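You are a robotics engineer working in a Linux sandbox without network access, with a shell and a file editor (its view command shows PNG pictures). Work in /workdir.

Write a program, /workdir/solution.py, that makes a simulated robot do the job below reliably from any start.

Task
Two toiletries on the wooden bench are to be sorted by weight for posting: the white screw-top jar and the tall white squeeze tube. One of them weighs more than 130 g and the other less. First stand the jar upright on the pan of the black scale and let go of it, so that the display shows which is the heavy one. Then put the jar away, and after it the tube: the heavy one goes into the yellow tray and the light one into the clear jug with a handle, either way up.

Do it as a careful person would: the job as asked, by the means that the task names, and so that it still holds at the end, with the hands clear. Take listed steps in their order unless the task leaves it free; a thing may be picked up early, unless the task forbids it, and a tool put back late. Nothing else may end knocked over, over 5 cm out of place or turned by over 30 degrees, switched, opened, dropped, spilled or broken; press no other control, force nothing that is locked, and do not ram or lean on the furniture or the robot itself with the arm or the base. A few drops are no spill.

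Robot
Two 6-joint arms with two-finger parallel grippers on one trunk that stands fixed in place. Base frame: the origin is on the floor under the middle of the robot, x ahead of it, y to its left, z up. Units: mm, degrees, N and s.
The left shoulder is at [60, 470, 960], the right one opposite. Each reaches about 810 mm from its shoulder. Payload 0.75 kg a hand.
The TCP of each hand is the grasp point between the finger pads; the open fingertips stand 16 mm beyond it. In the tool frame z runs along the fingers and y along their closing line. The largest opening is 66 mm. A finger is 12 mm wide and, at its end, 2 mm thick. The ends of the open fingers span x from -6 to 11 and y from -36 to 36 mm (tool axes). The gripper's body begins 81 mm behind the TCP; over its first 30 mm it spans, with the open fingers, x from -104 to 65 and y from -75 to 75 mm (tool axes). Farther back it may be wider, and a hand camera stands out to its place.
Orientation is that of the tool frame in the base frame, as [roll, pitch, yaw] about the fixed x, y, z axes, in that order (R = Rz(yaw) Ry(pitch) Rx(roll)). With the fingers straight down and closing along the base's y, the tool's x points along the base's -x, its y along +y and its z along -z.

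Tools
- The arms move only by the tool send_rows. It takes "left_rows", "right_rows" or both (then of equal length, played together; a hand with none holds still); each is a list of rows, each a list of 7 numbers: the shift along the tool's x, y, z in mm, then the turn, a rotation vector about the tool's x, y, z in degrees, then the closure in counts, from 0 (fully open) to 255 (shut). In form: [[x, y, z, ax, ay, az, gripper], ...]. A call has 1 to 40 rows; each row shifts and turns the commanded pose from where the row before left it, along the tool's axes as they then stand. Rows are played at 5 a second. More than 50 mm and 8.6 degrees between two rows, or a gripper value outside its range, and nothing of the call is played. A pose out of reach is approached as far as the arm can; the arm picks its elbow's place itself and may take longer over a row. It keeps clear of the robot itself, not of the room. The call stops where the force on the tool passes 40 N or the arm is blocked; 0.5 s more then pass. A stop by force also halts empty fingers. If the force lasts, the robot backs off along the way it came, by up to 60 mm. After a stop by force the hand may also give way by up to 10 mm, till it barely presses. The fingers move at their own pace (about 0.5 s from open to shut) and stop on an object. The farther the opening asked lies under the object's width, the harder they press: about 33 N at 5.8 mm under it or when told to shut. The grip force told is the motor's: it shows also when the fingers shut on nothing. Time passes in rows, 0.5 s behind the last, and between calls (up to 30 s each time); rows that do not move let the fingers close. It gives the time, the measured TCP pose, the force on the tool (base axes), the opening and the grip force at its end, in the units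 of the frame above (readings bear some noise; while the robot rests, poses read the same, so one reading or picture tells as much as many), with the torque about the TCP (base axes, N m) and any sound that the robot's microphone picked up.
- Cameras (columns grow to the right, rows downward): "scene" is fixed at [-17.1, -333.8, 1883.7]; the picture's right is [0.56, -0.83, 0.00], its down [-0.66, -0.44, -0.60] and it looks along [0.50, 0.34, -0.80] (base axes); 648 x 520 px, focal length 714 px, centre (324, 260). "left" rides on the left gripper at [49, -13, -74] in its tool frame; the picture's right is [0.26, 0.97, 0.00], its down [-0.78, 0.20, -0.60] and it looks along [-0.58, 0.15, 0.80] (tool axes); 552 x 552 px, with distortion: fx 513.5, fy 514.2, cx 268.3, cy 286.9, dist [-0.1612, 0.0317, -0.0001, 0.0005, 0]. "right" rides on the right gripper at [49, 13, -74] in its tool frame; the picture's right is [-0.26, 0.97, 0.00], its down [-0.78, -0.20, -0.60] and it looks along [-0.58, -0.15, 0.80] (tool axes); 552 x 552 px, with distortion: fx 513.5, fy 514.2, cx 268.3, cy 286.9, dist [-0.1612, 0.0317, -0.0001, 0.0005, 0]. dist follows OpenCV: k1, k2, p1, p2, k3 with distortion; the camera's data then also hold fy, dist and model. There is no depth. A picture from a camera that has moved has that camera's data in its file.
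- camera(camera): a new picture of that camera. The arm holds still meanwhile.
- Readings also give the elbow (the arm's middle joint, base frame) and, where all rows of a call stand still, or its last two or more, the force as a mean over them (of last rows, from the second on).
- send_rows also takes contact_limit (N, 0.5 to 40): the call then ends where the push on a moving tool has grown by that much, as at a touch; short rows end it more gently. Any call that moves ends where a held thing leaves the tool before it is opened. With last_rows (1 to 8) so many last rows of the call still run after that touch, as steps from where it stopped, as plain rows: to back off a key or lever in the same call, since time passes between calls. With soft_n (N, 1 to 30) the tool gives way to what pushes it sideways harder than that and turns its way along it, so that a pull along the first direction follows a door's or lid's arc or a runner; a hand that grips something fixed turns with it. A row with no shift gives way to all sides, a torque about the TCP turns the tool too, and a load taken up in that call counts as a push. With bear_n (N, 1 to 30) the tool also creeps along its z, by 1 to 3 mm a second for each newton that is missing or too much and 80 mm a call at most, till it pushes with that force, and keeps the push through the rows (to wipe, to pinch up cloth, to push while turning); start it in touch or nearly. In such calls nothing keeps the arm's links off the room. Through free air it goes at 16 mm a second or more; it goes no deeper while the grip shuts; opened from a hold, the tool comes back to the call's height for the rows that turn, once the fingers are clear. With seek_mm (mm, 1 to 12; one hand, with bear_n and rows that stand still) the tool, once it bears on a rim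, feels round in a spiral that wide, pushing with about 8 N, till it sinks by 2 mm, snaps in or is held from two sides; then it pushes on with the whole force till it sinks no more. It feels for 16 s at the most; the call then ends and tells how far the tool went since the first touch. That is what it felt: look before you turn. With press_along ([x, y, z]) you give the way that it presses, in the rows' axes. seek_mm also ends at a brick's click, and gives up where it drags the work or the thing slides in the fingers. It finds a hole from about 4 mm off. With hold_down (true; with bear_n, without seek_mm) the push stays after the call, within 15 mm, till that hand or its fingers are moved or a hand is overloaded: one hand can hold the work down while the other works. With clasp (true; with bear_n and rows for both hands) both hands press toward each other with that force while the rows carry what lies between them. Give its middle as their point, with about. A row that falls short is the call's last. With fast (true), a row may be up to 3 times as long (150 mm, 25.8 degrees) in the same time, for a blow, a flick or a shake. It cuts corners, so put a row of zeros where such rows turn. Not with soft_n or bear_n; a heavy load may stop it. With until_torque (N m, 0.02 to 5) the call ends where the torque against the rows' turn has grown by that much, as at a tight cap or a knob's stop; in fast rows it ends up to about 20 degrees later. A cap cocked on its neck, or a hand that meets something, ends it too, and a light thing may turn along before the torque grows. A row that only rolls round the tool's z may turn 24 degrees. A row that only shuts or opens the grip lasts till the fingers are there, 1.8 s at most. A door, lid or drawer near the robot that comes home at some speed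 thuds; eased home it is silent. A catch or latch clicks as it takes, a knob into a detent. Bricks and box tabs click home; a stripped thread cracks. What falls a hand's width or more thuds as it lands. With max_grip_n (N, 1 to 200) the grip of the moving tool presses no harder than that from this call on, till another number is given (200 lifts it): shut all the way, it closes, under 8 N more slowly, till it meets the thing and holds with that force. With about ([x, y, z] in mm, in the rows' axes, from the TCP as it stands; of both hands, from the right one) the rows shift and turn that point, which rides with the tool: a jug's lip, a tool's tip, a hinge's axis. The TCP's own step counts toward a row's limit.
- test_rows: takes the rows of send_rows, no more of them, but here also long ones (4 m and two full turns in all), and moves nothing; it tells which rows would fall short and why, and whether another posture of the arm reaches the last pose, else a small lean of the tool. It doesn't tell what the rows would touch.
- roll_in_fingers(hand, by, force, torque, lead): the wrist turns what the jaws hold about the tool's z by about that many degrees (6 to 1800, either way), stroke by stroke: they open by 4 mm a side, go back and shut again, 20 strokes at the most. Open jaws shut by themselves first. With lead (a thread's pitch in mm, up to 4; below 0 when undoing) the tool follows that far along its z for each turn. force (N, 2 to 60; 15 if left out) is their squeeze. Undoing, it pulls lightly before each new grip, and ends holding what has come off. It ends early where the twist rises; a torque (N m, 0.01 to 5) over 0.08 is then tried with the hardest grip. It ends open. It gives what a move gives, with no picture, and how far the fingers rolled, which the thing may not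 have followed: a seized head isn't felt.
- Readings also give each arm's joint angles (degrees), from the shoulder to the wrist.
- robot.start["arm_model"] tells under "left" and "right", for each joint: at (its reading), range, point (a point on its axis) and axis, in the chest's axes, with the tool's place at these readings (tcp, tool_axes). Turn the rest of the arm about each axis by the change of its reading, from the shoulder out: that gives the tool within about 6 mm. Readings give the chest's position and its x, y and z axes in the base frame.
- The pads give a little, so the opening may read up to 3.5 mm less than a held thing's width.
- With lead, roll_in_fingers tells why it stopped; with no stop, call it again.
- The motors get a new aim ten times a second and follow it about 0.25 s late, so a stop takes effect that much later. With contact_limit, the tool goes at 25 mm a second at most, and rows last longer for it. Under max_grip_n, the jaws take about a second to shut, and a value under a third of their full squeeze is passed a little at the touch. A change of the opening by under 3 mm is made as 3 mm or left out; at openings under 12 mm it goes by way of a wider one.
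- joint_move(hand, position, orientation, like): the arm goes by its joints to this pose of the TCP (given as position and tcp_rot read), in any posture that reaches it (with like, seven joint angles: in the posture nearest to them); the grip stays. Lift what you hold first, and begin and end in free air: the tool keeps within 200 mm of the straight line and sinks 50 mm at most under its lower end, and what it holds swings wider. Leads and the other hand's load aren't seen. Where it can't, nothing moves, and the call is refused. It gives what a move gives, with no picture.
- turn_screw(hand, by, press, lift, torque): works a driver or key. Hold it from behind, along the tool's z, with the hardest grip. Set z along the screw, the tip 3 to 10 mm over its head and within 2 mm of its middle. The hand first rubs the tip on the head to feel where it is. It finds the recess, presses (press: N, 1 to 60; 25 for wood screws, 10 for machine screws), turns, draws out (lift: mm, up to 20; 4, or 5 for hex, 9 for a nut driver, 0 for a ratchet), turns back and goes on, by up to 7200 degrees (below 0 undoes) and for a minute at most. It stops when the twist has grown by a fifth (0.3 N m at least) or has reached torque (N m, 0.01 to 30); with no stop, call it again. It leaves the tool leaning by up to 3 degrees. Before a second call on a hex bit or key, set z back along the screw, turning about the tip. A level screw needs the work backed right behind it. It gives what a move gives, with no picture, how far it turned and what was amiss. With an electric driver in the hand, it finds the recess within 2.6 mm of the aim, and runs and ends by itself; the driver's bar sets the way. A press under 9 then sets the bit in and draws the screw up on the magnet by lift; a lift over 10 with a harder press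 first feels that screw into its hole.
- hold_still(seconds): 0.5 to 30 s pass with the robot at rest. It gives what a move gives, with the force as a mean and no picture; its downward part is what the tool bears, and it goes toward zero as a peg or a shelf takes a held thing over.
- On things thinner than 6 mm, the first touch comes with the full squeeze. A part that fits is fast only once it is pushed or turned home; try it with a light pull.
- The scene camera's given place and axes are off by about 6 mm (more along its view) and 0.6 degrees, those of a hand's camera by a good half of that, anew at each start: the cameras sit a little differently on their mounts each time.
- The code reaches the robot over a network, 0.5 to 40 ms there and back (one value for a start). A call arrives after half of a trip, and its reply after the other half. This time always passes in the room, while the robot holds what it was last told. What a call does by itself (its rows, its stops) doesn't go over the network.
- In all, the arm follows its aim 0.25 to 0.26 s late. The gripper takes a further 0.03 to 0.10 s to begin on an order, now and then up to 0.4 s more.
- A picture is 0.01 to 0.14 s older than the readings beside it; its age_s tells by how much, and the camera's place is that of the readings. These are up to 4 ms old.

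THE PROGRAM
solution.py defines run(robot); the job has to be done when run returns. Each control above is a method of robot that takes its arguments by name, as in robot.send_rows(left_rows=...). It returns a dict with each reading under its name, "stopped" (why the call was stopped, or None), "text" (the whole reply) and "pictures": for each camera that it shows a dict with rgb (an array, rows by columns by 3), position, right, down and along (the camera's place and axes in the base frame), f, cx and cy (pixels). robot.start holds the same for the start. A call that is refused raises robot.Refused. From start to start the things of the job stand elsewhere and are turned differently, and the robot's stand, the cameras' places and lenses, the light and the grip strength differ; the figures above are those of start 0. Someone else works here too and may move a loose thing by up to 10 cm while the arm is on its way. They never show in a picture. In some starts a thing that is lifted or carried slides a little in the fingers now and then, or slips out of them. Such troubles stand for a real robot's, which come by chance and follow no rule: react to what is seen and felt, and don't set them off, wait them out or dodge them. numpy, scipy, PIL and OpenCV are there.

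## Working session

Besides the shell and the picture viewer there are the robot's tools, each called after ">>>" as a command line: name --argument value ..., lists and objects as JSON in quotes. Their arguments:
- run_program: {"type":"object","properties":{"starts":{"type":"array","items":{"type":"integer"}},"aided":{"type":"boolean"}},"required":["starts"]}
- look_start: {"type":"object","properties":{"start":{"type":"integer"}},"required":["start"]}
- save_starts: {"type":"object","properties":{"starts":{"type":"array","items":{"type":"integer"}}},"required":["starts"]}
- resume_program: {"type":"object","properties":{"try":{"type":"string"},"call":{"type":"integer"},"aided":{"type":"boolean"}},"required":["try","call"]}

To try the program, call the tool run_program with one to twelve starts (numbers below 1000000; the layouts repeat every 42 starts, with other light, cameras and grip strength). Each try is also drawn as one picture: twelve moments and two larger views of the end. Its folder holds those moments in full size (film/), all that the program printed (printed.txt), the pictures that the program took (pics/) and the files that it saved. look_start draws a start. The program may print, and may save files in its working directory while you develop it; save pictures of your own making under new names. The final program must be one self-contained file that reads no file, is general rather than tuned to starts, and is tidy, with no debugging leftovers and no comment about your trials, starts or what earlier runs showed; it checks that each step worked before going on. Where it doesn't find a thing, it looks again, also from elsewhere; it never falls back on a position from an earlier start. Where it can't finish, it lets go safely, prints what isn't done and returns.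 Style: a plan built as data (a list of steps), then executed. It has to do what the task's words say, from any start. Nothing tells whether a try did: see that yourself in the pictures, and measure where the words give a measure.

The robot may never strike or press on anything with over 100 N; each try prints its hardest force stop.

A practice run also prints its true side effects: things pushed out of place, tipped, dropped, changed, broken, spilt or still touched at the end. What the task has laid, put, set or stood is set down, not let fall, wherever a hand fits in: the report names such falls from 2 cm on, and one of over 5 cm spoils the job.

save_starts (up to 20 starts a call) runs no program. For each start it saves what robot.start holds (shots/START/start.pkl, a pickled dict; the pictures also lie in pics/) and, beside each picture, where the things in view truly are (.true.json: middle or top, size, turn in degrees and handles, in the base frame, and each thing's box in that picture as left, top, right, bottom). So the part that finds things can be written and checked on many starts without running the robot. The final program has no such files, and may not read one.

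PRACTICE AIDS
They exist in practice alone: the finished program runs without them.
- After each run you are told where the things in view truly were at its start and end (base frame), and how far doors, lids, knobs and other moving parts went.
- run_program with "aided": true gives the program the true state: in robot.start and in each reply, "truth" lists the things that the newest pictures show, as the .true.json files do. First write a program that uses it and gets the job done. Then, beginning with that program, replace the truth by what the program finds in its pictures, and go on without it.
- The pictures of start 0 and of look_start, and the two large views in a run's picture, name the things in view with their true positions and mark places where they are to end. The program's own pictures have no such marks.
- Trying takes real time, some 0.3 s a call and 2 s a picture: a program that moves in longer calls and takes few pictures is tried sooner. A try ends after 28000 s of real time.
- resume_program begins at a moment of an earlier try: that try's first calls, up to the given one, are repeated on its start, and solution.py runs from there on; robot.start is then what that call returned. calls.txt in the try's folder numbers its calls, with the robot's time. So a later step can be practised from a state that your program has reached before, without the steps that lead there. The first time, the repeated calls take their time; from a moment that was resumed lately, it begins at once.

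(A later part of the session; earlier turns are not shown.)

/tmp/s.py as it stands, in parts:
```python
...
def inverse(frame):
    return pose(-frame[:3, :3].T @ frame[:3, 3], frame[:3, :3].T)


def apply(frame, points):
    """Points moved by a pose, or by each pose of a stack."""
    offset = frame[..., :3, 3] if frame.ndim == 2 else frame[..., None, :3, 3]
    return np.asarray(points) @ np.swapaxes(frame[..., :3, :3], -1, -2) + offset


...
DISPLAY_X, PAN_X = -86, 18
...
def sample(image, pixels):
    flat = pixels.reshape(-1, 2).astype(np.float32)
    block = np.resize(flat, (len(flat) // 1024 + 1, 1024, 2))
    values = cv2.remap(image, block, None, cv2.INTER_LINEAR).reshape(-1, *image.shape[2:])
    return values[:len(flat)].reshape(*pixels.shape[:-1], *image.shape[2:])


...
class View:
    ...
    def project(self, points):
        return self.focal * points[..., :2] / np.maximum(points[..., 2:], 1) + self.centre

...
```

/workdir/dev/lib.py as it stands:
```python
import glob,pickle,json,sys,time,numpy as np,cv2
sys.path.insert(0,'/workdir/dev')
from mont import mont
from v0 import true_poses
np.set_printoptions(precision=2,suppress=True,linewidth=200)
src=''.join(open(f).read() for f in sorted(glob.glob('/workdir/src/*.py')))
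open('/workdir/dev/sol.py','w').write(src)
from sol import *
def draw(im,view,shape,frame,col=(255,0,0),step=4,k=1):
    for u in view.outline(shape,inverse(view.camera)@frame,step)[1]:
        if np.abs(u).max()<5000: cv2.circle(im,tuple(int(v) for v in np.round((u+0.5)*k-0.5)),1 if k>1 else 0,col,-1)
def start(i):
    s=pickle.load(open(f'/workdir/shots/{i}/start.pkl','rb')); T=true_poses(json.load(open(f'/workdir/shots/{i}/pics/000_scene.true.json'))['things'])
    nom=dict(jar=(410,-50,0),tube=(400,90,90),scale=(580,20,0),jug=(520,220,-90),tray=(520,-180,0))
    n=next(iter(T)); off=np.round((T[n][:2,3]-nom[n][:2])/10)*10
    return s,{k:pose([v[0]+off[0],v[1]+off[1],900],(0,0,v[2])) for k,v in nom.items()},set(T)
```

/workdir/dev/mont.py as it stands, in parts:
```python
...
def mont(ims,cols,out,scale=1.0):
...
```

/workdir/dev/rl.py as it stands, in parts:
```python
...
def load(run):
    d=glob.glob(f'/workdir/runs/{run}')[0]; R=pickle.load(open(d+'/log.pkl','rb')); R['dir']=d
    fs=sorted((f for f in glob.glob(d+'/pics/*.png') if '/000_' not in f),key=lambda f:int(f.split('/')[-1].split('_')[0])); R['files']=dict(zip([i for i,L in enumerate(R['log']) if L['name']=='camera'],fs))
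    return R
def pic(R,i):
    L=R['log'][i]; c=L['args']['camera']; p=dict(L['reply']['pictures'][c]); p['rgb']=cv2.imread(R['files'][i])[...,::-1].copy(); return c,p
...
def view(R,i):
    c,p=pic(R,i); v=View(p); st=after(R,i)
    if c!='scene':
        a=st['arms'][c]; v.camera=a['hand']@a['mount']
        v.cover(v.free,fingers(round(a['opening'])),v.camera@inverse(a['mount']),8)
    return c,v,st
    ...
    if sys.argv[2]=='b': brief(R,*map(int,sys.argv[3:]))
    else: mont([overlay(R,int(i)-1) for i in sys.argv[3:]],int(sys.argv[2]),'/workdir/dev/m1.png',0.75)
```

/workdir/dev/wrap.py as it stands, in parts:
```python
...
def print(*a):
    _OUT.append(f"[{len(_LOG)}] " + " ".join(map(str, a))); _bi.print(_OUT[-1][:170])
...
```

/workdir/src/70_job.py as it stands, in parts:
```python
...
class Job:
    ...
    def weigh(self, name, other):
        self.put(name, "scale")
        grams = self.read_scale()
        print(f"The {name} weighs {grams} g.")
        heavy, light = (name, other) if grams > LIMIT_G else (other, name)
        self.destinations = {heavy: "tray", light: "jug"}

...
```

>>> run_program --starts '[112,113,114,115,116,117,118,119,120,121,122,123]'

```text
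start 112: the program ran to its end; ended at 223 s after 161 calls; force stops 0; side effects: none; picture: runs/026_start112/film.png
truly, at the start (base frame, mm): vitamin jar middle [460.0, -100.0, 951.0], turned 90.0 degrees; dosing scale pan top [648.0, -30.0, 918.0], turned -90.0 degrees; pocket finds tray inside top [570.0, -230.0, 904.0], turned -180.0 degrees; hand cream tube middle [450.0, 40.0, 990.0], turned 90.0 degrees; measuring jug middle [570.0, 148.0, 963.0], turned 90.0 degrees; coin middle [390.0, 470.0, 901.0], turned 90.0 degrees; door key middle [390.0, 410.0, 901.0], turned 130.0 degrees; coat button middle [390.0, 540.0, 902.0], turned 90.0 degrees; vitamin jar lid middle [460.0, -100.0, 998.0], turned 90.0 degrees; dosing scale tare button middle [544.0, -85.0, 919.0], slid to -0.0 (shut 0.0, open 2.0); pocket finds tray middle [570.0, -230.0, 920.0], turned -180.0 degrees
truly, at the end (base frame, mm): vitamin jar middle [557.0, 250.0, 955.0], turned 122.0 degrees; dosing scale pan top [648.0, -30.0, 918.0], turned -90.0 degrees; pocket finds tray inside top [570.0, -230.0, 904.0], turned 180.0 degrees; hand cream tube middle [571.0, -229.0, 994.0], turned 40.0 degrees; measuring jug middle [553.0, 226.0, 963.0], turned 89.0 degrees
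truly, parts that move: dosing scale tare button slides from 0 (shut) to 2 (open) mm: -0 at the start, -0 to -0 on the way, -0 at the end; sorting bench far right drawer slides from 0 (shut) to 336 (open) mm: 0 at the start, 0 to 0 on the way, 0 at the end; travel soap case lid turns from 0 (shut) to 120 (open) degrees: -0 at the start, -0 to -0 on the way, -0 at the end; mending chest ribbon drawer slides from 0 (shut) to 125 (open) mm: 0 at the start, 0 to 0 on the way, 0 at the end; ultraviolet steriliser start button slides from 0 (shut) to 3 (open) mm: -0 at the start, -0 to -0 on the way, -0 at the end; mending chest elastic drawer slides from 0 (shut) to 125 (open) mm: 0 at the start, 0 to 0 on the way, 0 at the end; mending chest pegs drawer slides from 0 (shut) to 125 (open) mm: 0 at the start, 0 to 0 on the way, 0 at the end; sorting bench right drawer slides from 0 (shut) to 336 (open) mm: 0 at the start, 0 to 0 on the way, 0 at the end
[47] The jar weighs 61 g.
[99] Setback at 'put the jar away': the left arm finds no free way
[161] Done: the tube is in the tray, the jar is in the jug

start 113: the program ran to its end; ended at 177 s after 120 calls; force stops 0; side effects: none; picture: runs/026_start113/film.png
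truly, at the start (base frame, mm): vitamin jar middle [460.0, 0.0, 951.0], turned 90.0 degrees; dosing scale pan top [648.0, 70.0, 918.0], turned -90.0 degrees; pocket finds tray inside top [570.0, -130.0, 904.0], turned -180.0 degrees; hand cream tube middle [450.0, 140.0, 990.0], turned 90.0 degrees; measuring jug middle [570.0, 248.0, 963.0], turned 90.0 degrees; door key middle [390.0, 510.0, 901.0], turned 130.0 degrees; coin middle [390.0, 570.0, 901.0], turned 90.0 degrees; coat button middle [390.0, 640.0, 902.0], turned 90.0 degrees
truly, at the end (base frame, mm): vitamin jar middle [590.0, -128.0, 955.0], turned 104.0 degrees; dosing scale pan top [648.0, 70.0, 918.0], turned -90.0 degrees; pocket finds tray inside top [570.0, -130.0, 904.0], turned 180.0 degrees; hand cream tube middle [573.0, 277.0, 994.0], turned 153.0 degrees; measuring jug middle [570.0, 248.0, 963.0], turned 90.0 degrees; coat button middle [390.0, 640.0, 902.0], turned 90.0 degrees; coin middle [390.0, 570.0, 901.0], turned 90.0 degrees; door key middle [390.0, 510.0, 901.0], turned 130.0 degrees; clothes peg middle [378.0, 949.0, 905.0], turned 101.0 degrees
truly, parts that move: dosing scale tare button slides from 0 (shut) to 2 (open) mm: -0 at the start, -0 to -0 on the way, -0 at the end; sorting bench far right drawer slides from 0 (shut) to 336 (open) mm: 0 at the start, 0 to 0 on the way, 0 at the end; travel soap case lid turns from 0 (shut) to 120 (open) degrees: -0 at the start, -0 to -0 on the way, -0 at the end; hand vacuum power button slides from 0 (shut) to 2 (open) mm: -0 at the start, -0 to -0 on the way, -0 at the end; mending chest ribbon drawer slides from 0 (shut) to 125 (open) mm: 0 at the start, 0 to 0 on the way, 0 at the end; mending chest elastic drawer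 slides from 0 (shut) to 125 (open) mm: 0 at the start, 0 to 0 on the way, 0 at the end; mending chest pegs drawer slides from 0 (shut) to 125 (open) mm: 0 at the start, 0 to 0 on the way, 0 at the end; ultraviolet steriliser lid turns from 0 (shut) to 100 (open) degrees: -0 at the start, -0 to -0 on the way, -0 at the end
[43] The jar weighs 161 g.
[120] Done: the jar is in the tray, the tube is in the jug

start 114: the program ran to its end; ended at 144 s after 116 calls; force stops 0; side effects: none; picture: runs/026_start114/film.png
truly, at the start (base frame, mm): vitamin jar middle [410.0, -150.0, 951.0], turned 90.0 degrees; dosing scale pan top [598.0, -80.0, 918.0], turned -90.0 degrees; pocket finds tray inside top [520.0, -280.0, 904.0], turned -180.0 degrees; hand cream tube middle [400.0, -10.0, 990.0], turned 90.0 degrees; measuring jug middle [520.0, 98.0, 963.0], turned 90.0 degrees; coat button middle [340.0, 490.0, 902.0], turned 90.0 degrees; coin middle [340.0, 420.0, 901.0], turned 90.0 degrees; door key middle [340.0, 360.0, 901.0], turned 130.0 degrees; vitamin jar lid middle [410.0, -150.0, 998.0], turned 90.0 degrees; pocket finds tray middle [520.0, -280.0, 920.0], turned -180.0 degrees; toothbrush middle [564.0, 632.0, 906.0], turned -158.0 degrees; hot towel cabinet power button middle [637.0, 640.0, 927.0], slid to -0.0 (shut 0.0, open 3.0); sorting bench right drawer middle [499.0, 337.0, 781.0], slid to 0.0 (shut 0.0, open 336.0)
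truly, at the end (base frame, mm): vitamin jar middle [522.0, -277.0, 955.0], turned 70.0 degrees; dosing scale pan top [598.0, -80.0, 918.0], turned -90.0 degrees; pocket finds tray inside top [520.0, -280.0, 904.0], turned -180.0 degrees; hand cream tube middle [521.0, 125.0, 994.0], turned 133.0 degrees; measuring jug middle [520.0, 98.0, 963.0], turned 90.0 degrees; coat button middle [340.0, 490.0, 902.0], turned 90.0 degrees; coin middle [340.0, 420.0, 901.0], turned 90.0 degrees; door key middle [340.0, 360.0, 901.0], turned 130.0 degrees
truly, parts that move: hot towel cabinet power button slides from 0 (shut) to 3 (open) mm: -0 at the start, -0 to -0 on the way, -0 at the end; sorting bench right drawer slides from 0 (shut) to 336 (open) mm: 0 at the start, 0 to 0 on the way, 0 at the end; dosing scale tare button slides from 0 (shut) to 2 (open) mm: -0 at the start, -0 to -0 on the way, -0 at the end; sorting bench far right drawer slides from 0 (shut) to 336 (open) mm: 0 at the start, 0 to 0 on the way, 0 at the end; travel soap case lid turns from 0 (shut) to 120 (open) degrees: -0 at the start, -0 to -0 on the way, -0 at the end; mending chest elastic drawer slides from 0 (shut) to 125 (open) mm: 0 at the start, 0 to 0 on the way, 0 at the end; mending chest ribbon drawer slides from 0 (shut) to 125 (open) mm: 0 at the start, 0 to 0 on the way, 0 at the end; ultraviolet steriliser start button slides from 0 (shut) to 3 (open) mm: -0 at the start, -0 to -0 on the way, -0 at the end
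[40] The jar weighs 161 g.
[116] Done: the jar is in the tray, the tube is in the jug

start 115: the program ran to its end; ended at 157 s after 116 calls; force stops 0; side effects: none; picture: runs/026_start115/film.png
truly, at the start (base frame, mm): vitamin jar middle [410.0, -50.0, 951.0], turned 90.0 degrees; dosing scale pan top [598.0, 20.0, 918.0], turned -90.0 degrees; pocket finds tray inside top [520.0, -180.0, 904.0], turned -180.0 degrees; hand cream tube middle [400.0, 90.0, 990.0], turned 90.0 degrees; measuring jug middle [520.0, 198.0, 963.0], turned 90.0 degrees; door key middle [340.0, 460.0, 901.0], turned 130.0 degrees; coin middle [340.0, 520.0, 901.0], turned 90.0 degrees; coat button middle [340.0, 590.0, 902.0], turned 90.0 degrees; sorting bench right drawer middle [499.0, 437.0, 781.0], slid to 0.0 (shut 0.0, open 336.0); ultraviolet steriliser start button middle [662.0, 390.0, 918.0], slid to -0.0 (shut 0.0, open 3.0); pocket finds tray middle [520.0, -180.0, 920.0], turned -180.0 degrees; toothbrush middle [564.0, 732.0, 906.0], turned -158.0 degrees
truly, at the end (base frame, mm): vitamin jar middle [544.0, -180.0, 955.0], turned 40.0 degrees; dosing scale pan top [598.0, 20.0, 918.0], turned -90.0 degrees; pocket finds tray inside top [520.0, -180.0, 904.0], turned -180.0 degrees; hand cream tube middle [518.0, 222.0, 994.0], turned 150.0 degrees; measuring jug middle [520.0, 198.0, 963.0], turned 90.0 degrees
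truly, parts that move: sorting bench right drawer slides from 0 (shut) to 336 (open) mm: 0 at the start, 0 to 0 on the way, 0 at the end; ultraviolet steriliser start button slides from 0 (shut) to 3 (open) mm: -0 at the start, -0 to -0 on the way, -0 at the end; dosing scale tare button slides from 0 (shut) to 2 (open) mm: -0 at the start, -0 to -0 on the way, -0 at the end; sorting bench far right drawer slides from 0 (shut) to 336 (open) mm: 0 at the start, 0 to 0 on the way, 0 at the end; travel soap case lid turns from 0 (shut) to 120 (open) degrees: -0 at the start, -0 to -0 on the way, -0 at the end; hand vacuum power button slides from 0 (shut) to 2 (open) mm: -0 at the start, -0 to -0 on the way, -0 at the end; mending chest ribbon drawer slides from 0 (shut) to 125 (open) mm: 0 at the start, 0 to 0 on the way, 0 at the end; mending chest elastic drawer slides from 0 (shut) to 125 (open) mm: 0 at the start, 0 to 0 on the way, 0 at the end
[42] The jar weighs 161 g.
[116] Done: the jar is in the tray, the tube is in the jug

start 116: the program ran to its end; ended at 170 s after 121 calls; force stops 0; side effects: none; picture: runs/026_start116/film.png
truly, at the start (base frame, mm): vitamin jar middle [410.0, -50.0, 951.0], turned 90.0 degrees; dosing scale pan top [598.0, 20.0, 918.0], turned -90.0 degrees; pocket finds tray inside top [520.0, -180.0, 904.0], turned -180.0 degrees; hand cream tube middle [400.0, 90.0, 990.0], turned 90.0 degrees; measuring jug middle [520.0, 198.0, 963.0], turned 90.0 degrees; door key middle [340.0, 460.0, 901.0], turned 130.0 degrees; coin middle [340.0, 520.0, 901.0], turned 90.0 degrees; coat button middle [340.0, 590.0, 902.0], turned 90.0 degrees; sorting bench right drawer middle [499.0, 437.0, 781.0],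 slid to 0.0 (shut 0.0, open 336.0); pocket finds tray middle [520.0, -180.0, 920.0], turned -180.0 degrees; ultraviolet steriliser start button middle [662.0, 390.0, 918.0], slid to -0.0 (shut 0.0, open 3.0); toothbrush middle [564.0, 732.0, 906.0], turned -158.0 degrees
truly, at the end (base frame, mm): vitamin jar middle [543.0, -180.0, 955.0], turned 109.0 degrees; dosing scale pan top [598.0, 20.0, 918.0], turned -90.0 degrees; pocket finds tray inside top [520.0, -180.0, 904.0], turned -180.0 degrees; hand cream tube middle [520.0, 219.0, 994.0], turned 151.0 degrees; measuring jug middle [520.0, 198.0, 963.0], turned 90.0 degrees; coin middle [340.0, 520.0, 901.0], turned 90.0 degrees; door key middle [340.0, 460.0, 901.0], turned 130.0 degrees
truly, parts that move: sorting bench right drawer slides from 0 (shut) to 336 (open) mm: 0 at the start, 0 to 0 on the way, 0 at the end; ultraviolet steriliser start button slides from 0 (shut) to 3 (open) mm: -0 at the start, -0 to -0 on the way, -0 at the end; dosing scale tare button slides from 0 (shut) to 2 (open) mm: -0 at the start, -0 to -0 on the way, -0 at the end; sorting bench far right drawer slides from 0 (shut) to 336 (open) mm: 0 at the start, 0 to 0 on the way, 0 at the end; travel soap case lid turns from 0 (shut) to 120 (open) degrees: -0 at the start, -0 to -0 on the way, -0 at the end; hand vacuum power button slides from 0 (shut) to 2 (open) mm: -0 at the start, -0 to -0 on the way, -0 at the end; mending chest elastic drawer slides from 0 (shut) to 125 (open) mm: 0 at the start, 0 to 0 on the way, 0 at the end; mending chest ribbon drawer slides from 0 (shut) to 125 (open) mm: 0 at the start, 0 to 0 on the way, 0 at the end
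[46] The jar weighs 161 g.
[121] Done: the jar is in the tray, the tube is in the jug

start 117: the program ran to its end; ended at 157 s after 119 calls; force stops 0; side effects: none; picture: runs/026_start117/film.png
truly, at the start (base frame, mm): vitamin jar middle [410.0, -50.0, 951.0], turned 90.0 degrees; dosing scale pan top [598.0, 20.0, 918.0], turned -90.0 degrees; pocket finds tray inside top [520.0, -180.0, 904.0], turned -180.0 degrees; hand cream tube middle [400.0, 90.0, 990.0], turned 90.0 degrees; measuring jug middle [520.0, 198.0, 963.0], turned 90.0 degrees; door key middle [340.0, 460.0, 901.0], turned 130.0 degrees; coin middle [340.0, 520.0, 901.0], turned 90.0 degrees; coat button middle [340.0, 590.0, 902.0], turned 90.0 degrees; sorting bench right drawer middle [499.0, 437.0, 781.0], slid to 0.0 (shut 0.0, open 336.0); pocket finds tray middle [520.0, -180.0, 920.0], turned -180.0 degrees; ultraviolet steriliser start button middle [662.0, 390.0, 918.0], slid to -0.0 (shut 0.0, open 3.0); toothbrush middle [564.0, 732.0, 906.0], turned -158.0 degrees
truly, at the end (base frame, mm): vitamin jar middle [544.0, -179.0, 955.0], turned 57.0 degrees; dosing scale pan top [598.0, 20.0, 918.0], turned -90.0 degrees; hand cream tube middle [522.0, 221.0, 994.0], turned 151.0 degrees; measuring jug middle [520.0, 198.0, 963.0], turned 90.0 degrees; coat button middle [340.0, 590.0, 902.0], turned 90.0 degrees; coin middle [340.0, 520.0, 901.0], turned 90.0 degrees; clothes peg middle [328.0, 899.0, 905.0], turned 101.0 degrees; clothes peg jaw middle [338.0, 899.0, 905.0], turned to -0.0 degrees (shut 0.0, open 20.0); door key middle [340.0, 460.0, 901.0], turned 130.0 degrees; clothes peg middle [328.0, 999.0, 905.0], turned 95.0 degrees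; clothes peg jaw middle [338.0, 999.0, 905.0], turned to -0.0 degrees (shut 0.0, open 20.0)
truly, parts that move: sorting bench right drawer slides from 0 (shut) to 336 (open) mm: 0 at the start, 0 to 0 on the way, 0 at the end; ultraviolet steriliser start button slides from 0 (shut) to 3 (open) mm: -0 at the start, -0 to -0 on the way, -0 at the end; clothes peg jaw turns from 0 (shut) to 20 (open) degrees: -0 at the start, -0 to -0 on the way, -0 at the end; clothes peg jaw turns from 0 (shut) to 20 (open) degrees: -0 at the start, -0 to -0 on the way, -0 at the end; dosing scale tare button slides from 0 (shut) to 2 (open) mm: -0 at the start, -0 to -0 on the way, -0 at the end; clothes peg jaw turns from 0 (shut) to 20 (open) degrees: -0 at the start, -0 to -0 on the way, -0 at the end; sorting bench far right drawer slides from 0 (shut) to 336 (open) mm: 0 at the start, 0 to 0 on the way, 0 at the end; travel soap case lid turns from 0 (shut) to 120 (open) degrees: -0 at the start, -0 to -0 on the way, -0 at the end
[42] The jar weighs 161 g.
[119] Done: the jar is in the tray, the tube is in the jug

start 118: the program ran to its end; ended at 161 s after 123 calls; force stops 0; side effects: none; picture: runs/026_start118/film.png
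truly, at the start (base frame, mm): vitamin jar middle [410.0, -50.0, 951.0], turned 90.0 degrees; dosing scale pan top [598.0, 20.0, 918.0], turned -90.0 degrees; pocket finds tray inside top [520.0, -180.0, 904.0], turned -180.0 degrees; hand cream tube middle [400.0, 90.0, 990.0], turned 90.0 degrees; measuring jug middle [520.0, 198.0, 963.0], turned 90.0 degrees; door key middle [340.0, 460.0, 901.0], turned 130.0 degrees; coin middle [340.0, 520.0, 901.0], turned 90.0 degrees; coat button middle [340.0, 590.0, 902.0], turned 90.0 degrees; sorting bench right drawer middle [499.0, 437.0, 781.0], slid to 0.0 (shut 0.0, open 336.0); pocket finds tray middle [520.0, -180.0, 920.0], turned -180.0 degrees; ultraviolet steriliser start button middle [662.0, 390.0, 918.0], slid to -0.0 (shut 0.0, open 3.0); toothbrush middle [564.0, 732.0, 906.0], turned -158.0 degrees
truly, at the end (base frame, mm): vitamin jar middle [522.0, -177.0, 955.0], turned 66.0 degrees; dosing scale pan top [598.0, 20.0, 918.0], turned -90.0 degrees; pocket finds tray inside top [520.0, -180.0, 904.0], turned -180.0 degrees; hand cream tube middle [520.0, 218.0, 994.0], turned 150.0 degrees; measuring jug middle [520.0, 198.0, 963.0], turned 90.0 degrees
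truly, parts that move: sorting bench right drawer slides from 0 (shut) to 336 (open) mm: 0 at the start, 0 to 0 on the way, 0 at the end; ultraviolet steriliser start button slides from 0 (shut) to 3 (open) mm: -0 at the start, -0 to -0 on the way, -0 at the end; dosing scale tare button slides from 0 (shut) to 2 (open) mm: -0 at the start, -0 to -0 on the way, -0 at the end; sorting bench far right drawer slides from 0 (shut) to 336 (open) mm: 0 at the start, 0 to 0 on the way, 0 at the end; travel soap case lid turns from 0 (shut) to 120 (open) degrees: -0 at the start, -0 to -0 on the way, -0 at the end; mending chest elastic drawer slides from 0 (shut) to 125 (open) mm: 0 at the start, 0 to 0 on the way, 0 at the end; mending chest ribbon drawer slides from 0 (shut) to 125 (open) mm: 0 at the start, 0 to 0 on the way, 0 at the end; mending chest pegs drawer slides from 0 (shut) to 125 (open) mm: 0 at the start, 0 to 0 on the way, 0 at the end
[45] The jar weighs 161 g.
[123] Done: the jar is in the tray, the tube is in the jug

start 119: the program ran to its end; ended at 206 s after 137 calls; force stops 0; side effects: none; picture: runs/026_start119/film.png
truly, at the start (base frame, mm): vitamin jar middle [410.0, -50.0, 951.0], turned 90.0 degrees; dosing scale pan top [598.0, 20.0, 918.0], turned -90.0 degrees; pocket finds tray inside top [520.0, -180.0, 904.0], turned -180.0 degrees; hand cream tube middle [400.0, 90.0, 990.0], turned 90.0 degrees; measuring jug middle [520.0, 198.0, 963.0], turned 90.0 degrees; door key middle [340.0, 460.0, 901.0], turned 130.0 degrees; coin middle [340.0, 520.0, 901.0], turned 90.0 degrees; coat button middle [340.0, 590.0, 902.0], turned 90.0 degrees; sorting bench right drawer middle [499.0, 437.0, 781.0],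 slid to 0.0 (shut 0.0, open 336.0); pocket finds tray middle [520.0, -180.0, 920.0], turned -180.0 degrees; ultraviolet steriliser start button middle [662.0, 390.0, 918.0], slid to -0.0 (shut 0.0, open 3.0); toothbrush middle [564.0, 732.0, 906.0], turned -158.0 degrees
truly, at the end (base frame, mm): vitamin jar middle [522.0, 223.0, 955.0], turned 141.0 degrees; dosing scale pan top [598.0, 20.0, 918.0], turned -90.0 degrees; pocket finds tray inside top [520.0, -180.0, 904.0], turned 180.0 degrees; hand cream tube middle [522.0, -177.0, 994.0], turned 38.0 degrees; measuring jug middle [520.0, 199.0, 963.0], turned 91.0 degrees
truly, parts that move: sorting bench right drawer slides from 0 (shut) to 336 (open) mm: 0 at the start, 0 to 0 on the way, 0 at the end; ultraviolet steriliser start button slides from 0 (shut) to 3 (open) mm: -0 at the start, -0 to -0 on the way, -0 at the end; dosing scale tare button slides from 0 (shut) to 2 (open) mm: -0 at the start, -0 to -0 on the way, -0 at the end; sorting bench far right drawer slides from 0 (shut) to 336 (open) mm: 0 at the start, 0 to 0 on the way, 0 at the end; travel soap case lid turns from 0 (shut) to 120 (open) degrees: -0 at the start, -0 to -0 on the way, -0 at the end; mending chest elastic drawer slides from 0 (shut) to 125 (open) mm: 0 at the start, 0 to 0 on the way, 0 at the end; mending chest ribbon drawer slides from 0 (shut) to 125 (open) mm: 0 at the start, 0 to 0 on the way, 0 at the end; ultraviolet steriliser lid turns from 0 (shut) to 100 (open) degrees: -0 at the start, -0 to -0 on the way, -0 at the end
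[44] The jar weighs 119 g.
[58] Setback at 'put the jar away': the left arm stopped in row 5 (left hand): the held thing left the tool; the commanded pose is now the measured one
[137] Done: the tube is in the tray, the jar is in the jug

start 120: the program ran to its end; ended at 219 s after 169 calls; force stops 0; side effects: none; picture: runs/026_start120/film.png
truly, at the start (base frame, mm): vitamin jar middle [410.0, -100.0, 951.0], turned 90.0 degrees; dosing scale pan top [598.0, -30.0, 918.0], turned -90.0 degrees; pocket finds tray inside top [520.0, -230.0, 904.0], turned -180.0 degrees; hand cream tube middle [400.0, 40.0, 990.0], turned 90.0 degrees; measuring jug middle [520.0, 148.0, 963.0], turned 90.0 degrees; coin middle [340.0, 470.0, 901.0], turned 90.0 degrees; door key middle [340.0, 410.0, 901.0], turned 130.0 degrees; coat button middle [340.0, 540.0, 902.0], turned 90.0 degrees; vitamin jar lid middle [410.0, -100.0, 998.0], turned 90.0 degrees; dosing scale tare button middle [494.0, -85.0, 919.0], slid to -0.0 (shut 0.0, open 2.0); pocket finds tray middle [520.0, -230.0, 920.0], turned -180.0 degrees; toothbrush middle [564.0, 682.0, 906.0], turned -158.0 degrees; sorting bench right drawer middle [499.0, 387.0, 781.0], slid to 0.0 (shut 0.0, open 336.0)
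truly, at the end (base frame, mm): vitamin jar middle [543.0, -230.0, 955.0], turned 48.0 degrees; dosing scale pan top [598.0, -30.0, 918.0], turned -90.0 degrees; pocket finds tray inside top [520.0, -230.0, 904.0], turned -180.0 degrees; hand cream tube middle [525.0, 170.0, 994.0], turned 151.0 degrees; measuring jug middle [520.0, 148.0, 963.0], turned 90.0 degrees; coin middle [340.0, 470.0, 901.0], turned 90.0 degrees; door key middle [340.0, 410.0, 901.0], turned 130.0 degrees
truly, parts that move: dosing scale tare button slides from 0 (shut) to 2 (open) mm: -0 at the start, -0 to -0 on the way, -0 at the end; sorting bench right drawer slides from 0 (shut) to 336 (open) mm: 0 at the start, 0 to 0 on the way, 0 at the end; sorting bench far right drawer slides from 0 (shut) to 336 (open) mm: 0 at the start, 0 to 0 on the way, 0 at the end; travel soap case lid turns from 0 (shut) to 120 (open) degrees: -0 at the start, -0 to -0 on the way, -0 at the end; hand vacuum power button slides from 0 (shut) to 2 (open) mm: -0 at the start, -0 to -0 on the way, -0 at the end; ultraviolet steriliser start button slides from 0 (shut) to 3 (open) mm: -0 at the start, -0 to -0 on the way, -0 at the end; mending chest elastic drawer slides from 0 (shut) to 125 (open) mm: 0 at the start, 0 to 0 on the way, 0 at the end; mending chest ribbon drawer slides from 0 (shut) to 125 (open) mm: 0 at the start, 0 to 0 on the way, 0 at the end
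[45] The jar weighs 161 g.
[68] Setback at 'put the jar away': the jar slid in the fingers
[127] Setback at 'put the tube away': the tube slid in the fingers
[169] Done: the jar is in the tray, the tube is in the jug

start 121: the program ran to its end; ended at 200 s after 150 calls; force stops 0; side effects: none; picture: runs/026_start121/film.png
truly, at the start (base frame, mm): vitamin jar middle [410.0, -50.0, 951.0], turned 90.0 degrees; dosing scale pan top [598.0, 20.0, 918.0], turned -90.0 degrees; pocket finds tray inside top [520.0, -180.0, 904.0], turned -180.0 degrees; hand cream tube middle [400.0, 90.0, 990.0], turned 90.0 degrees; measuring jug middle [520.0, 198.0, 963.0], turned 90.0 degrees; door key middle [340.0, 460.0, 901.0], turned 130.0 degrees; coin middle [340.0, 520.0, 901.0], turned 90.0 degrees; coat button middle [340.0, 590.0, 902.0], turned 90.0 degrees; sorting bench right drawer middle [499.0, 437.0, 781.0], slid to 0.0 (shut 0.0, open 336.0); ultraviolet steriliser start button middle [662.0, 390.0, 918.0], slid to -0.0 (shut 0.0, open 3.0); pocket finds tray middle [520.0, -180.0, 920.0], turned -180.0 degrees; toothbrush middle [564.0, 732.0, 906.0], turned -158.0 degrees
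truly, at the end (base frame, mm): vitamin jar middle [542.0, -178.0, 955.0], turned 67.0 degrees; dosing scale pan top [598.0, 20.0, 918.0], turned -90.0 degrees; pocket finds tray inside top [520.0, -180.0, 904.0], turned -180.0 degrees; hand cream tube middle [531.0, 217.0, 994.0], turned 149.0 degrees; measuring jug middle [520.0, 198.0, 963.0], turned 90.0 degrees
truly, parts that move: sorting bench right drawer slides from 0 (shut) to 336 (open) mm: 0 at the start, 0 to 0 on the way, 0 at the end; ultraviolet steriliser start button slides from 0 (shut) to 3 (open) mm: -0 at the start, -0 to -0 on the way, -0 at the end; dosing scale tare button slides from 0 (shut) to 2 (open) mm: -0 at the start, -0 to -0 on the way, -0 at the end; sorting bench far right drawer slides from 0 (shut) to 336 (open) mm: 0 at the start, 0 to 0 on the way, 0 at the end; travel soap case lid turns from 0 (shut) to 120 (open) degrees: -0 at the start, -0 to -0 on the way, -0 at the end; hand vacuum power button slides from 0 (shut) to 2 (open) mm: -0 at the start, -0 to -0 on the way, -0 at the end; mending chest elastic drawer slides from 0 (shut) to 125 (open) mm: 0 at the start, 0 to 0 on the way, 0 at the end; mending chest ribbon drawer slides from 0 (shut) to 125 (open) mm: 0 at the start, 0 to 0 on the way, 0 at the end
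[45] The jar weighs 161 g.
[107] Setback at 'put the tube away': the tube slid in the fingers
[150] Done: the jar is in the tray, the tube is in the jug

start 122: the program ran to its end; ended at 166 s after 124 calls; force stops 0; side effects: none; picture: runs/026_start122/film.png
truly, at the start (base frame, mm): vitamin jar middle [410.0, -50.0, 951.0], turned 90.0 degrees; dosing scale pan top [598.0, 20.0, 918.0], turned -90.0 degrees; pocket finds tray inside top [520.0, -180.0, 904.0], turned -180.0 degrees; hand cream tube middle [400.0, 90.0, 990.0], turned 90.0 degrees; measuring jug middle [520.0, 198.0, 963.0], turned 90.0 degrees; door key middle [340.0, 460.0, 901.0], turned 130.0 degrees; coin middle [340.0, 520.0, 901.0], turned 90.0 degrees; coat button middle [340.0, 590.0, 902.0], turned 90.0 degrees; sorting bench right drawer middle [499.0, 437.0, 781.0], slid to 0.0 (shut 0.0, open 336.0); pocket finds tray middle [520.0, -180.0, 920.0], turned -180.0 degrees; ultraviolet steriliser start button middle [662.0, 390.0, 918.0], slid to -0.0 (shut 0.0, open 3.0); toothbrush middle [564.0, 732.0, 906.0], turned -158.0 degrees
truly, at the end (base frame, mm): vitamin jar middle [541.0, -178.0, 955.0], turned 77.0 degrees; dosing scale pan top [598.0, 20.0, 918.0], turned -90.0 degrees; pocket finds tray inside top [520.0, -180.0, 904.0], turned -180.0 degrees; hand cream tube middle [521.0, 217.0, 994.0], turned 151.0 degrees; measuring jug middle [520.0, 198.0, 963.0], turned 90.0 degrees; coat button middle [340.0, 590.0, 902.0], turned 90.0 degrees; coin middle [340.0, 520.0, 901.0], turned 90.0 degrees; clothes peg middle [328.0, 899.0, 905.0], turned 101.0 degrees; clothes peg jaw middle [338.0, 899.0, 905.0], turned to -0.0 degrees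 (shut 0.0, open 20.0); door key middle [340.0, 460.0, 901.0], turned 130.0 degrees; clothes peg jaw middle [338.0, 999.0, 905.0], turned to -0.0 degrees (shut 0.0, open 20.0)
truly, parts that move: sorting bench right drawer slides from 0 (shut) to 336 (open) mm: 0 at the start, 0 to 0 on the way, 0 at the end; ultraviolet steriliser start button slides from 0 (shut) to 3 (open) mm: -0 at the start, -0 to -0 on the way, -0 at the end; clothes peg jaw turns from 0 (shut) to 20 (open) degrees: -0 at the start, -0 to -0 on the way, -0 at the end; clothes peg jaw turns from 0 (shut) to 20 (open) degrees: -0 at the start, -0 to -0 on the way, -0 at the end; dosing scale tare button slides from 0 (shut) to 2 (open) mm: -0 at the start, -0 to -0 on the way, -0 at the end; sorting bench far right drawer slides from 0 (shut) to 336 (open) mm: 0 at the start, 0 to 0 on the way, 0 at the end; travel soap case lid turns from 0 (shut) to 120 (open) degrees: -0 at the start, -0 to -0 on the way, -0 at the end; clothes peg jaw turns from 0 (shut) to 20 (open) degrees: -0 at the start, -0 to -0 on the way, -0 at the end
[46] The jar weighs 161 g.
[124] Done: the jar is in the tray, the tube is in the jug

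start 123: the program ran to its end; ended at 156 s after 118 calls; force stops 0; side effects: none; picture: runs/026_start123/film.png
truly, at the start (base frame, mm): vitamin jar middle [410.0, -50.0, 951.0], turned 90.0 degrees; dosing scale pan top [598.0, 20.0, 918.0], turned -90.0 degrees; pocket finds tray inside top [520.0, -180.0, 904.0], turned -180.0 degrees; hand cream tube middle [400.0, 90.0, 990.0], turned 90.0 degrees; measuring jug middle [520.0, 198.0, 963.0], turned 90.0 degrees; door key middle [340.0, 460.0, 901.0], turned 130.0 degrees; coin middle [340.0, 520.0, 901.0], turned 90.0 degrees; coat button middle [340.0, 590.0, 902.0], turned 90.0 degrees; sorting bench right drawer middle [499.0, 437.0, 781.0], slid to 0.0 (shut 0.0, open 336.0); pocket finds tray middle [520.0, -180.0, 920.0], turned -180.0 degrees; ultraviolet steriliser start button middle [662.0, 390.0, 918.0], slid to -0.0 (shut 0.0, open 3.0); toothbrush middle [564.0, 732.0, 906.0], turned -158.0 degrees
truly, at the end (base frame, mm): vitamin jar middle [523.0, -181.0, 955.0], turned 93.0 degrees; dosing scale pan top [598.0, 20.0, 918.0], turned -90.0 degrees; pocket finds tray inside top [520.0, -180.0, 904.0], turned 180.0 degrees; hand cream tube middle [520.0, 220.0, 994.0], turned 150.0 degrees; measuring jug middle [520.0, 198.0, 963.0], turned 90.0 degrees; coat button middle [340.0, 590.0, 902.0], turned 90.0 degrees; coin middle [340.0, 520.0, 901.0], turned 90.0 degrees; clothes peg middle [328.0, 899.0, 905.0], turned 101.0 degrees; door key middle [340.0, 460.0, 901.0], turned 130.0 degrees
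truly, parts that move: sorting bench right drawer slides from 0 (shut) to 336 (open) mm: 0 at the start, 0 to 0 on the way, 0 at the end; ultraviolet steriliser start button slides from 0 (shut) to 3 (open) mm: -0 at the start, -0 to -0 on the way, -0 at the end; dosing scale tare button slides from 0 (shut) to 2 (open) mm: -0 at the start, -0 to -0 on the way, -0 at the end; sorting bench far right drawer slides from 0 (shut) to 336 (open) mm: 0 at the start, 0 to 0 on the way, 0 at the end; travel soap case lid turns from 0 (shut) to 120 (open) degrees: -0 at the start, -0 to -0 on the way, -0 at the end; mending chest elastic drawer slides from 0 (shut) to 125 (open) mm: 0 at the start, 0 to 0 on the way, 0 at the end; mending chest ribbon drawer slides from 0 (shut) to 125 (open) mm: 0 at the start, 0 to 0 on the way, 0 at the end; ultraviolet steriliser lid turns from 0 (shut) to 100 (open) degrees: -0 at the start, -0 to -0 on the way, -0 at the end
[43] The jar weighs 161 g.
[118] Done: the jar is in the tray, the tube is in the jug
```

```bash
cd /workdir/dev; cat > d1.py <<'E'
from rl import *
ims=[]
for a in sys.argv[1:]:
    R=load(a)
    for i,L in enumerate(R['log']):
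        if L['name']=='camera' and 'read_scale' in L['where'] and L['args']['camera']!='scene':
            c,v,st=view(R,i); sc=st['frames']['scale']
            down,right=np.mgrid[:200,:552]/6.5
            face=np.dstack([DISPLAY_X+down.mean()-down,right.mean()-right,np.full(down.shape,18)])
            crop=sample(v.rgb,v.project(apply(inverse(v.camera)@sc,face))).astype(np.uint8)
            im=pic(R,i)[1]['rgb'][::-1,::-1].copy(); cv2.putText(im,f"{a} {i+1}",(5,22),0,0.7,(255,255,0),2)
            ims.append(np.vstack([im,crop]))
mont(ims,min(len(ims),4),'/workdir/dev/m1.png',0.8)
E
python3 d1.py 026_start112 026_start119 026_start113
```

```text
(no output)
```

View /workdir/dev/m1.png

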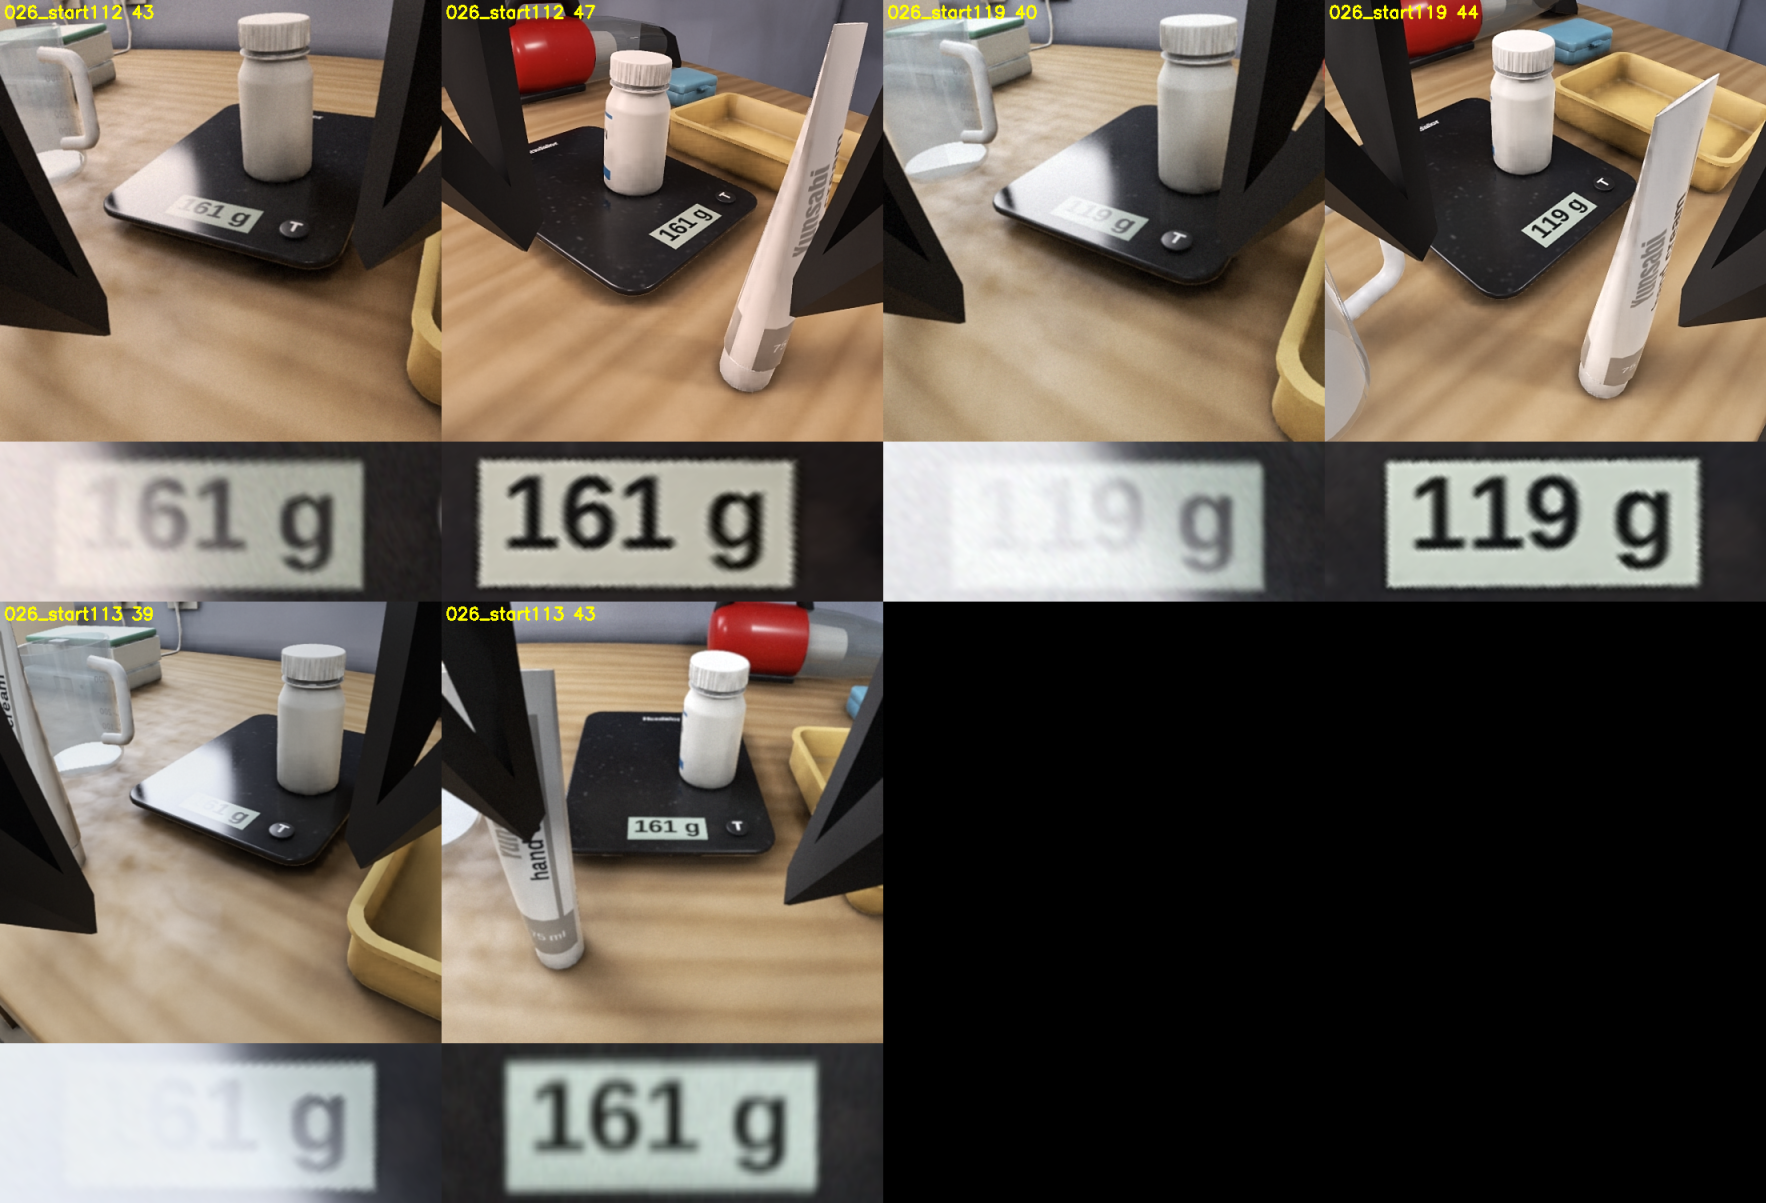

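```bash
cd /workdir/dev; cat > d2.py <<'E'
from rl import *
for pat in sys.argv[1:]:
  for d in sorted(glob.glob(f'/workdir/runs/{pat}*')):
    try: R=load(d.split('/')[-1])
    except Exception: continue
    for i,L in enumerate(R['log']):
        if L['name']=='camera' and 'read_scale' in L['where']:
            st=L['state']['frames']; w=[o for o in R['out'] if 'weighs' in o]
            print(d.split('/')[-1],(apply(inverse(st['scale']),st['jar'][:3,3])-(PAN_X,0,0)).round(),w[0][-7:] if w else None,end=' | '); break
  print()
E
python3 d2.py 026 022 019 017; python3 - <<'E'
import json
for x in json.load(open('/workdir/shots/1/pics/000_scene.true.json'))['things']:
    if 'scale' in x['name'] or 'jar' in x['name']: print(x)
E
python3 rl.py 026_start119 b 17 62 | cut -c1-130
```

```text
026_start112 [-35. -12.  18.] s 61 g. | 026_start113 [-33. -36.  18.]  161 g. | 026_start114 [-25.  11.  18.]  161 g. | 026_start115 [-34. -35.  18.]  161 g. | 026_start116 [-19. -13.  18.]  161 g. | 026_start117 [-37. -25.  18.]  161 g. | 026_start118 [-31. -33.  18.]  161 g. | 026_start119 [-33. -32.  18.]  119 g. | 026_start120 [-20. -12.  18.]  161 g. | 026_start121 [-34. -12.  18.]  161 g. | 026_start122 [-27. -22.  18.]  161 g. | 026_start123 [-34. -23.  18.]  161 g. | 
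022_start100 [-32. -10.  18.]  161 g. | 022_start101 [-33. -24.  18.]  161 g. | 022_start102 [-35. -22.  18.]  161 g. | 022_start103 [-36. -13.  18.]  161 g. | 022_start104 [-35. -36.  18.]  161 g. | 022_start105 [-23. -14.  18.]  161 g. | 022_start106 [-33. -34.  18.]  161 g. | 022_start107 [-31. -23.  18.]  161 g. | 022_start108 [-33. -13.  18.]  161 g. | 022_start110 [-32. -23.  18.]  161 g. | 022_start111 [-34. -13.  18.]  161 g. | 
019_start38 [-35. -24.  18.]  161 g. | 019_start39 [-34. -22.  18.]  161 g. | 019_start40 [-34. -39.  18.]  161 g. | 019_start41 [-33. -37.  18.]  161 g. | 019_start42 [-32.  12.  18.]  161 g. | 019_start43 [-22. -23.  18.]  161 g. | 019_start44 [-22. -12.  18.]  161 g. | 019_start45 [-33. -23.  18.]  161 g. | 019_start46 [-20. -24.  18.]  161 g. | 019_start47 [-34. -24.  18.]  161 g. | 019_start48 [-35. -19.  18.]  161 g. | 019_start49 [-33. -26.  18.]  161 g. | 
017_start0 [-35.  12.  18.]  161 g. | 017_start27 [-22. -11.  18.]  161 g. | 017_start28 [-34. -16.  18.]  161 g. | 017_start29 [-34. -35.  18.]  161 g. | 017_start30 [-36.  13.  18.]  161 g. | 017_start31 [-36. -24.  18.]  161 g. | 017_start32 [-35. -23.  18.]  161 g. | 017_start33 [-35. -24.  18.]  161 g. | 017_start34 [-34. -22.  18.]  161 g. | 017_start35 [-32. -25.  18.]  161 g. | 017_start36 [ -8. -10.  18.]  161 g. | 017_start37 [-33. -24.  18.]  161 g. | 
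{'name': 'vitamin jar', 'centre': [410.0, -50.0, 951.0], 'size': [50.0, 50.0, 103.0], 'yaw': 90.0, 'tilt': 0, 'foot_top_z': [900.0, 1003.0], 'box': [327, 227, 354, 265]}
{'name': 'dosing scale pan', 'top': [598.0, 20.0, 918.0], 'size': [146.0, 140.0], 'yaw': -90.0}
17 r pick/grip_and_lift/go_straight/follow 4 t26 [415 -51 998] F11 w47.8 
18 scene  
19 right [416. -50. 998.] 
20 r set_down/travel/follow 17 t31 [ 566  -14 1001] F14 w47.8 
21 r set_down/go_straight/follow 1 t32 [ 566  -14 1001] F6 w47.8 
22 scene  
23 right [ 566.  -11. 1002.] 
24 r set_down/sink_onto/follow 1 t34 [ 564  -13 1000] F32 w47.8 
25 r set_down/sink_onto/follow 1 t34 [564 -13 998] F32 w47.8 
26 r set_down/sink_onto/follow 1 t35 [565 -13 991] F5 w47.8 
27 r set_down/sink_onto/follow 1 t36 [565 -13 987] F5 w47.8 
28 r set_down/sink_onto/follow 1 t37 [566 -13 983] F7 w47.8 
29 r set_down/sink_onto/follow 1 t38 [566 -12 980] F8 w47.8 
30 r set_down/sink_onto/follow 1 t38 [567 -12 980] F15 w47.8 
31 r set_down/sink_onto/follow 1 t39 [568 -11 980] F12 w47.8 
32 r set_down/sink_onto 1 t40 [568 -11 980] F4 w47.8 
33 r set_down/release/set_opening 2 t42 [568 -11 980] F8 w66.0 
34 r release/withdraw/go_straight/follow 8 t44 [ 514  -58 1059] F22 w66.0 
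35 r survey/park/travel/follow 30 t50 [ 170 -693 1151] F15 w66.0 
36 scene  
37 scene  
38 r read_scale/travel/follow 28 t57 [ 385  -67 1009] F19 w66.0 
39 scene  
40 right [ 387.  -68. 1009.] 
41 r read_scale/park/travel/follow 28 t64 [ 171 -691 1153] F15 w66.0 
42 l read_scale/travel/follow 23 t69 [ 403  151 1064] F20 w66.0 
43 scene  
44 left [ 402.  146. 1064.] 
45 l survey/park/travel/follow 22 t75 [ 155  691 1155] F15 w66.0 
46 scene  
47 l choose_hand/inspect/travel/follow 21 t81 [ 432  179 1114] F22 w66.0 
48 scene  
49 left [ 433.  177. 1114.] 
50 l put/pick/travel/follow 12 t85 [ 534   60 1066] F8 w66.0 
51 scene  
52 left [ 534.   57. 1065.] 
53 l put/pick/go_straight/follow 4 t87 [ 551   27 1042] F23 w66.0 
54 left [ 552.   25. 1042.] 
55 l put/pick/go_straight/follow 6 t89 [ 569  -14 1017] F26 w66.0 
56 left [ 568.  -13. 1016.] 
57 l pick/grip_and_lift/grip/set_opening 2 t90 [ 568  -13 1017] F28 w42.6 
58 l pick/grip_and_lift/go_straight/follow 5 t93 [ 558   -7 1066] F4 w0.0 stopped in row 5 (left hand): the held thing left the to
59 l release/set_opening 2 t94 [ 557   -8 1065] F20 w26.0 
60 l release/withdraw/go_straight/follow 9 t97 [ 515   69 1144] F24 w26.0 
61 l release/withdraw/set_opening 2 t98 [ 514   70 1143] F19 w66.0 
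62 l survey/park/travel/follow 24 t103 [ 158  696 1143] F11 w66.0 
```

```bash
cd /workdir/dev; cat > d3.py <<'E'
from rl import *
ims=[]
R=load(sys.argv[1]); lo,hi=map(int,sys.argv[2:4])
for i,L in enumerate(R['log']):
    if L['name']=='camera' and lo<=i+1<=hi:
        c,v,st=view(R,i); sc=st['frames']['scale']
        down,right=np.mgrid[:100,:240]/2.6
        face=np.dstack([DISPLAY_X+down.mean()-down,right.mean()-right,np.full(down.shape,18)])
        px=v.project(apply(inverse(v.camera)@sc,face))
        if sample(v.valid,px).mean()<0.7: continue
        crop=sample(v.rgb,px).astype(np.uint8).copy()
        cv2.putText(crop,f"{i+1}{c[0]} t{L['reply']['time_s']:.0f}",(2,14),0,0.5,(255,60,0),2); ims.append(crop)
mont(ims,6,'/workdir/dev/m1.png',1)
E
python3 d3.py 026_start119 1 137
```

```text
Traceback (most recent call last):
  File "/workdir/dev/d3.py", line 12, in <module>
    cv2.putText(crop,f"{i+1}{c[0]} t{L['reply']['time_s']:.0f}",(2,14),0,0.5,(255,60,0),2); ims.append(crop)
                                     ~~~~~~~~~~^^^^^^^^^^
KeyError: 'time_s'
```

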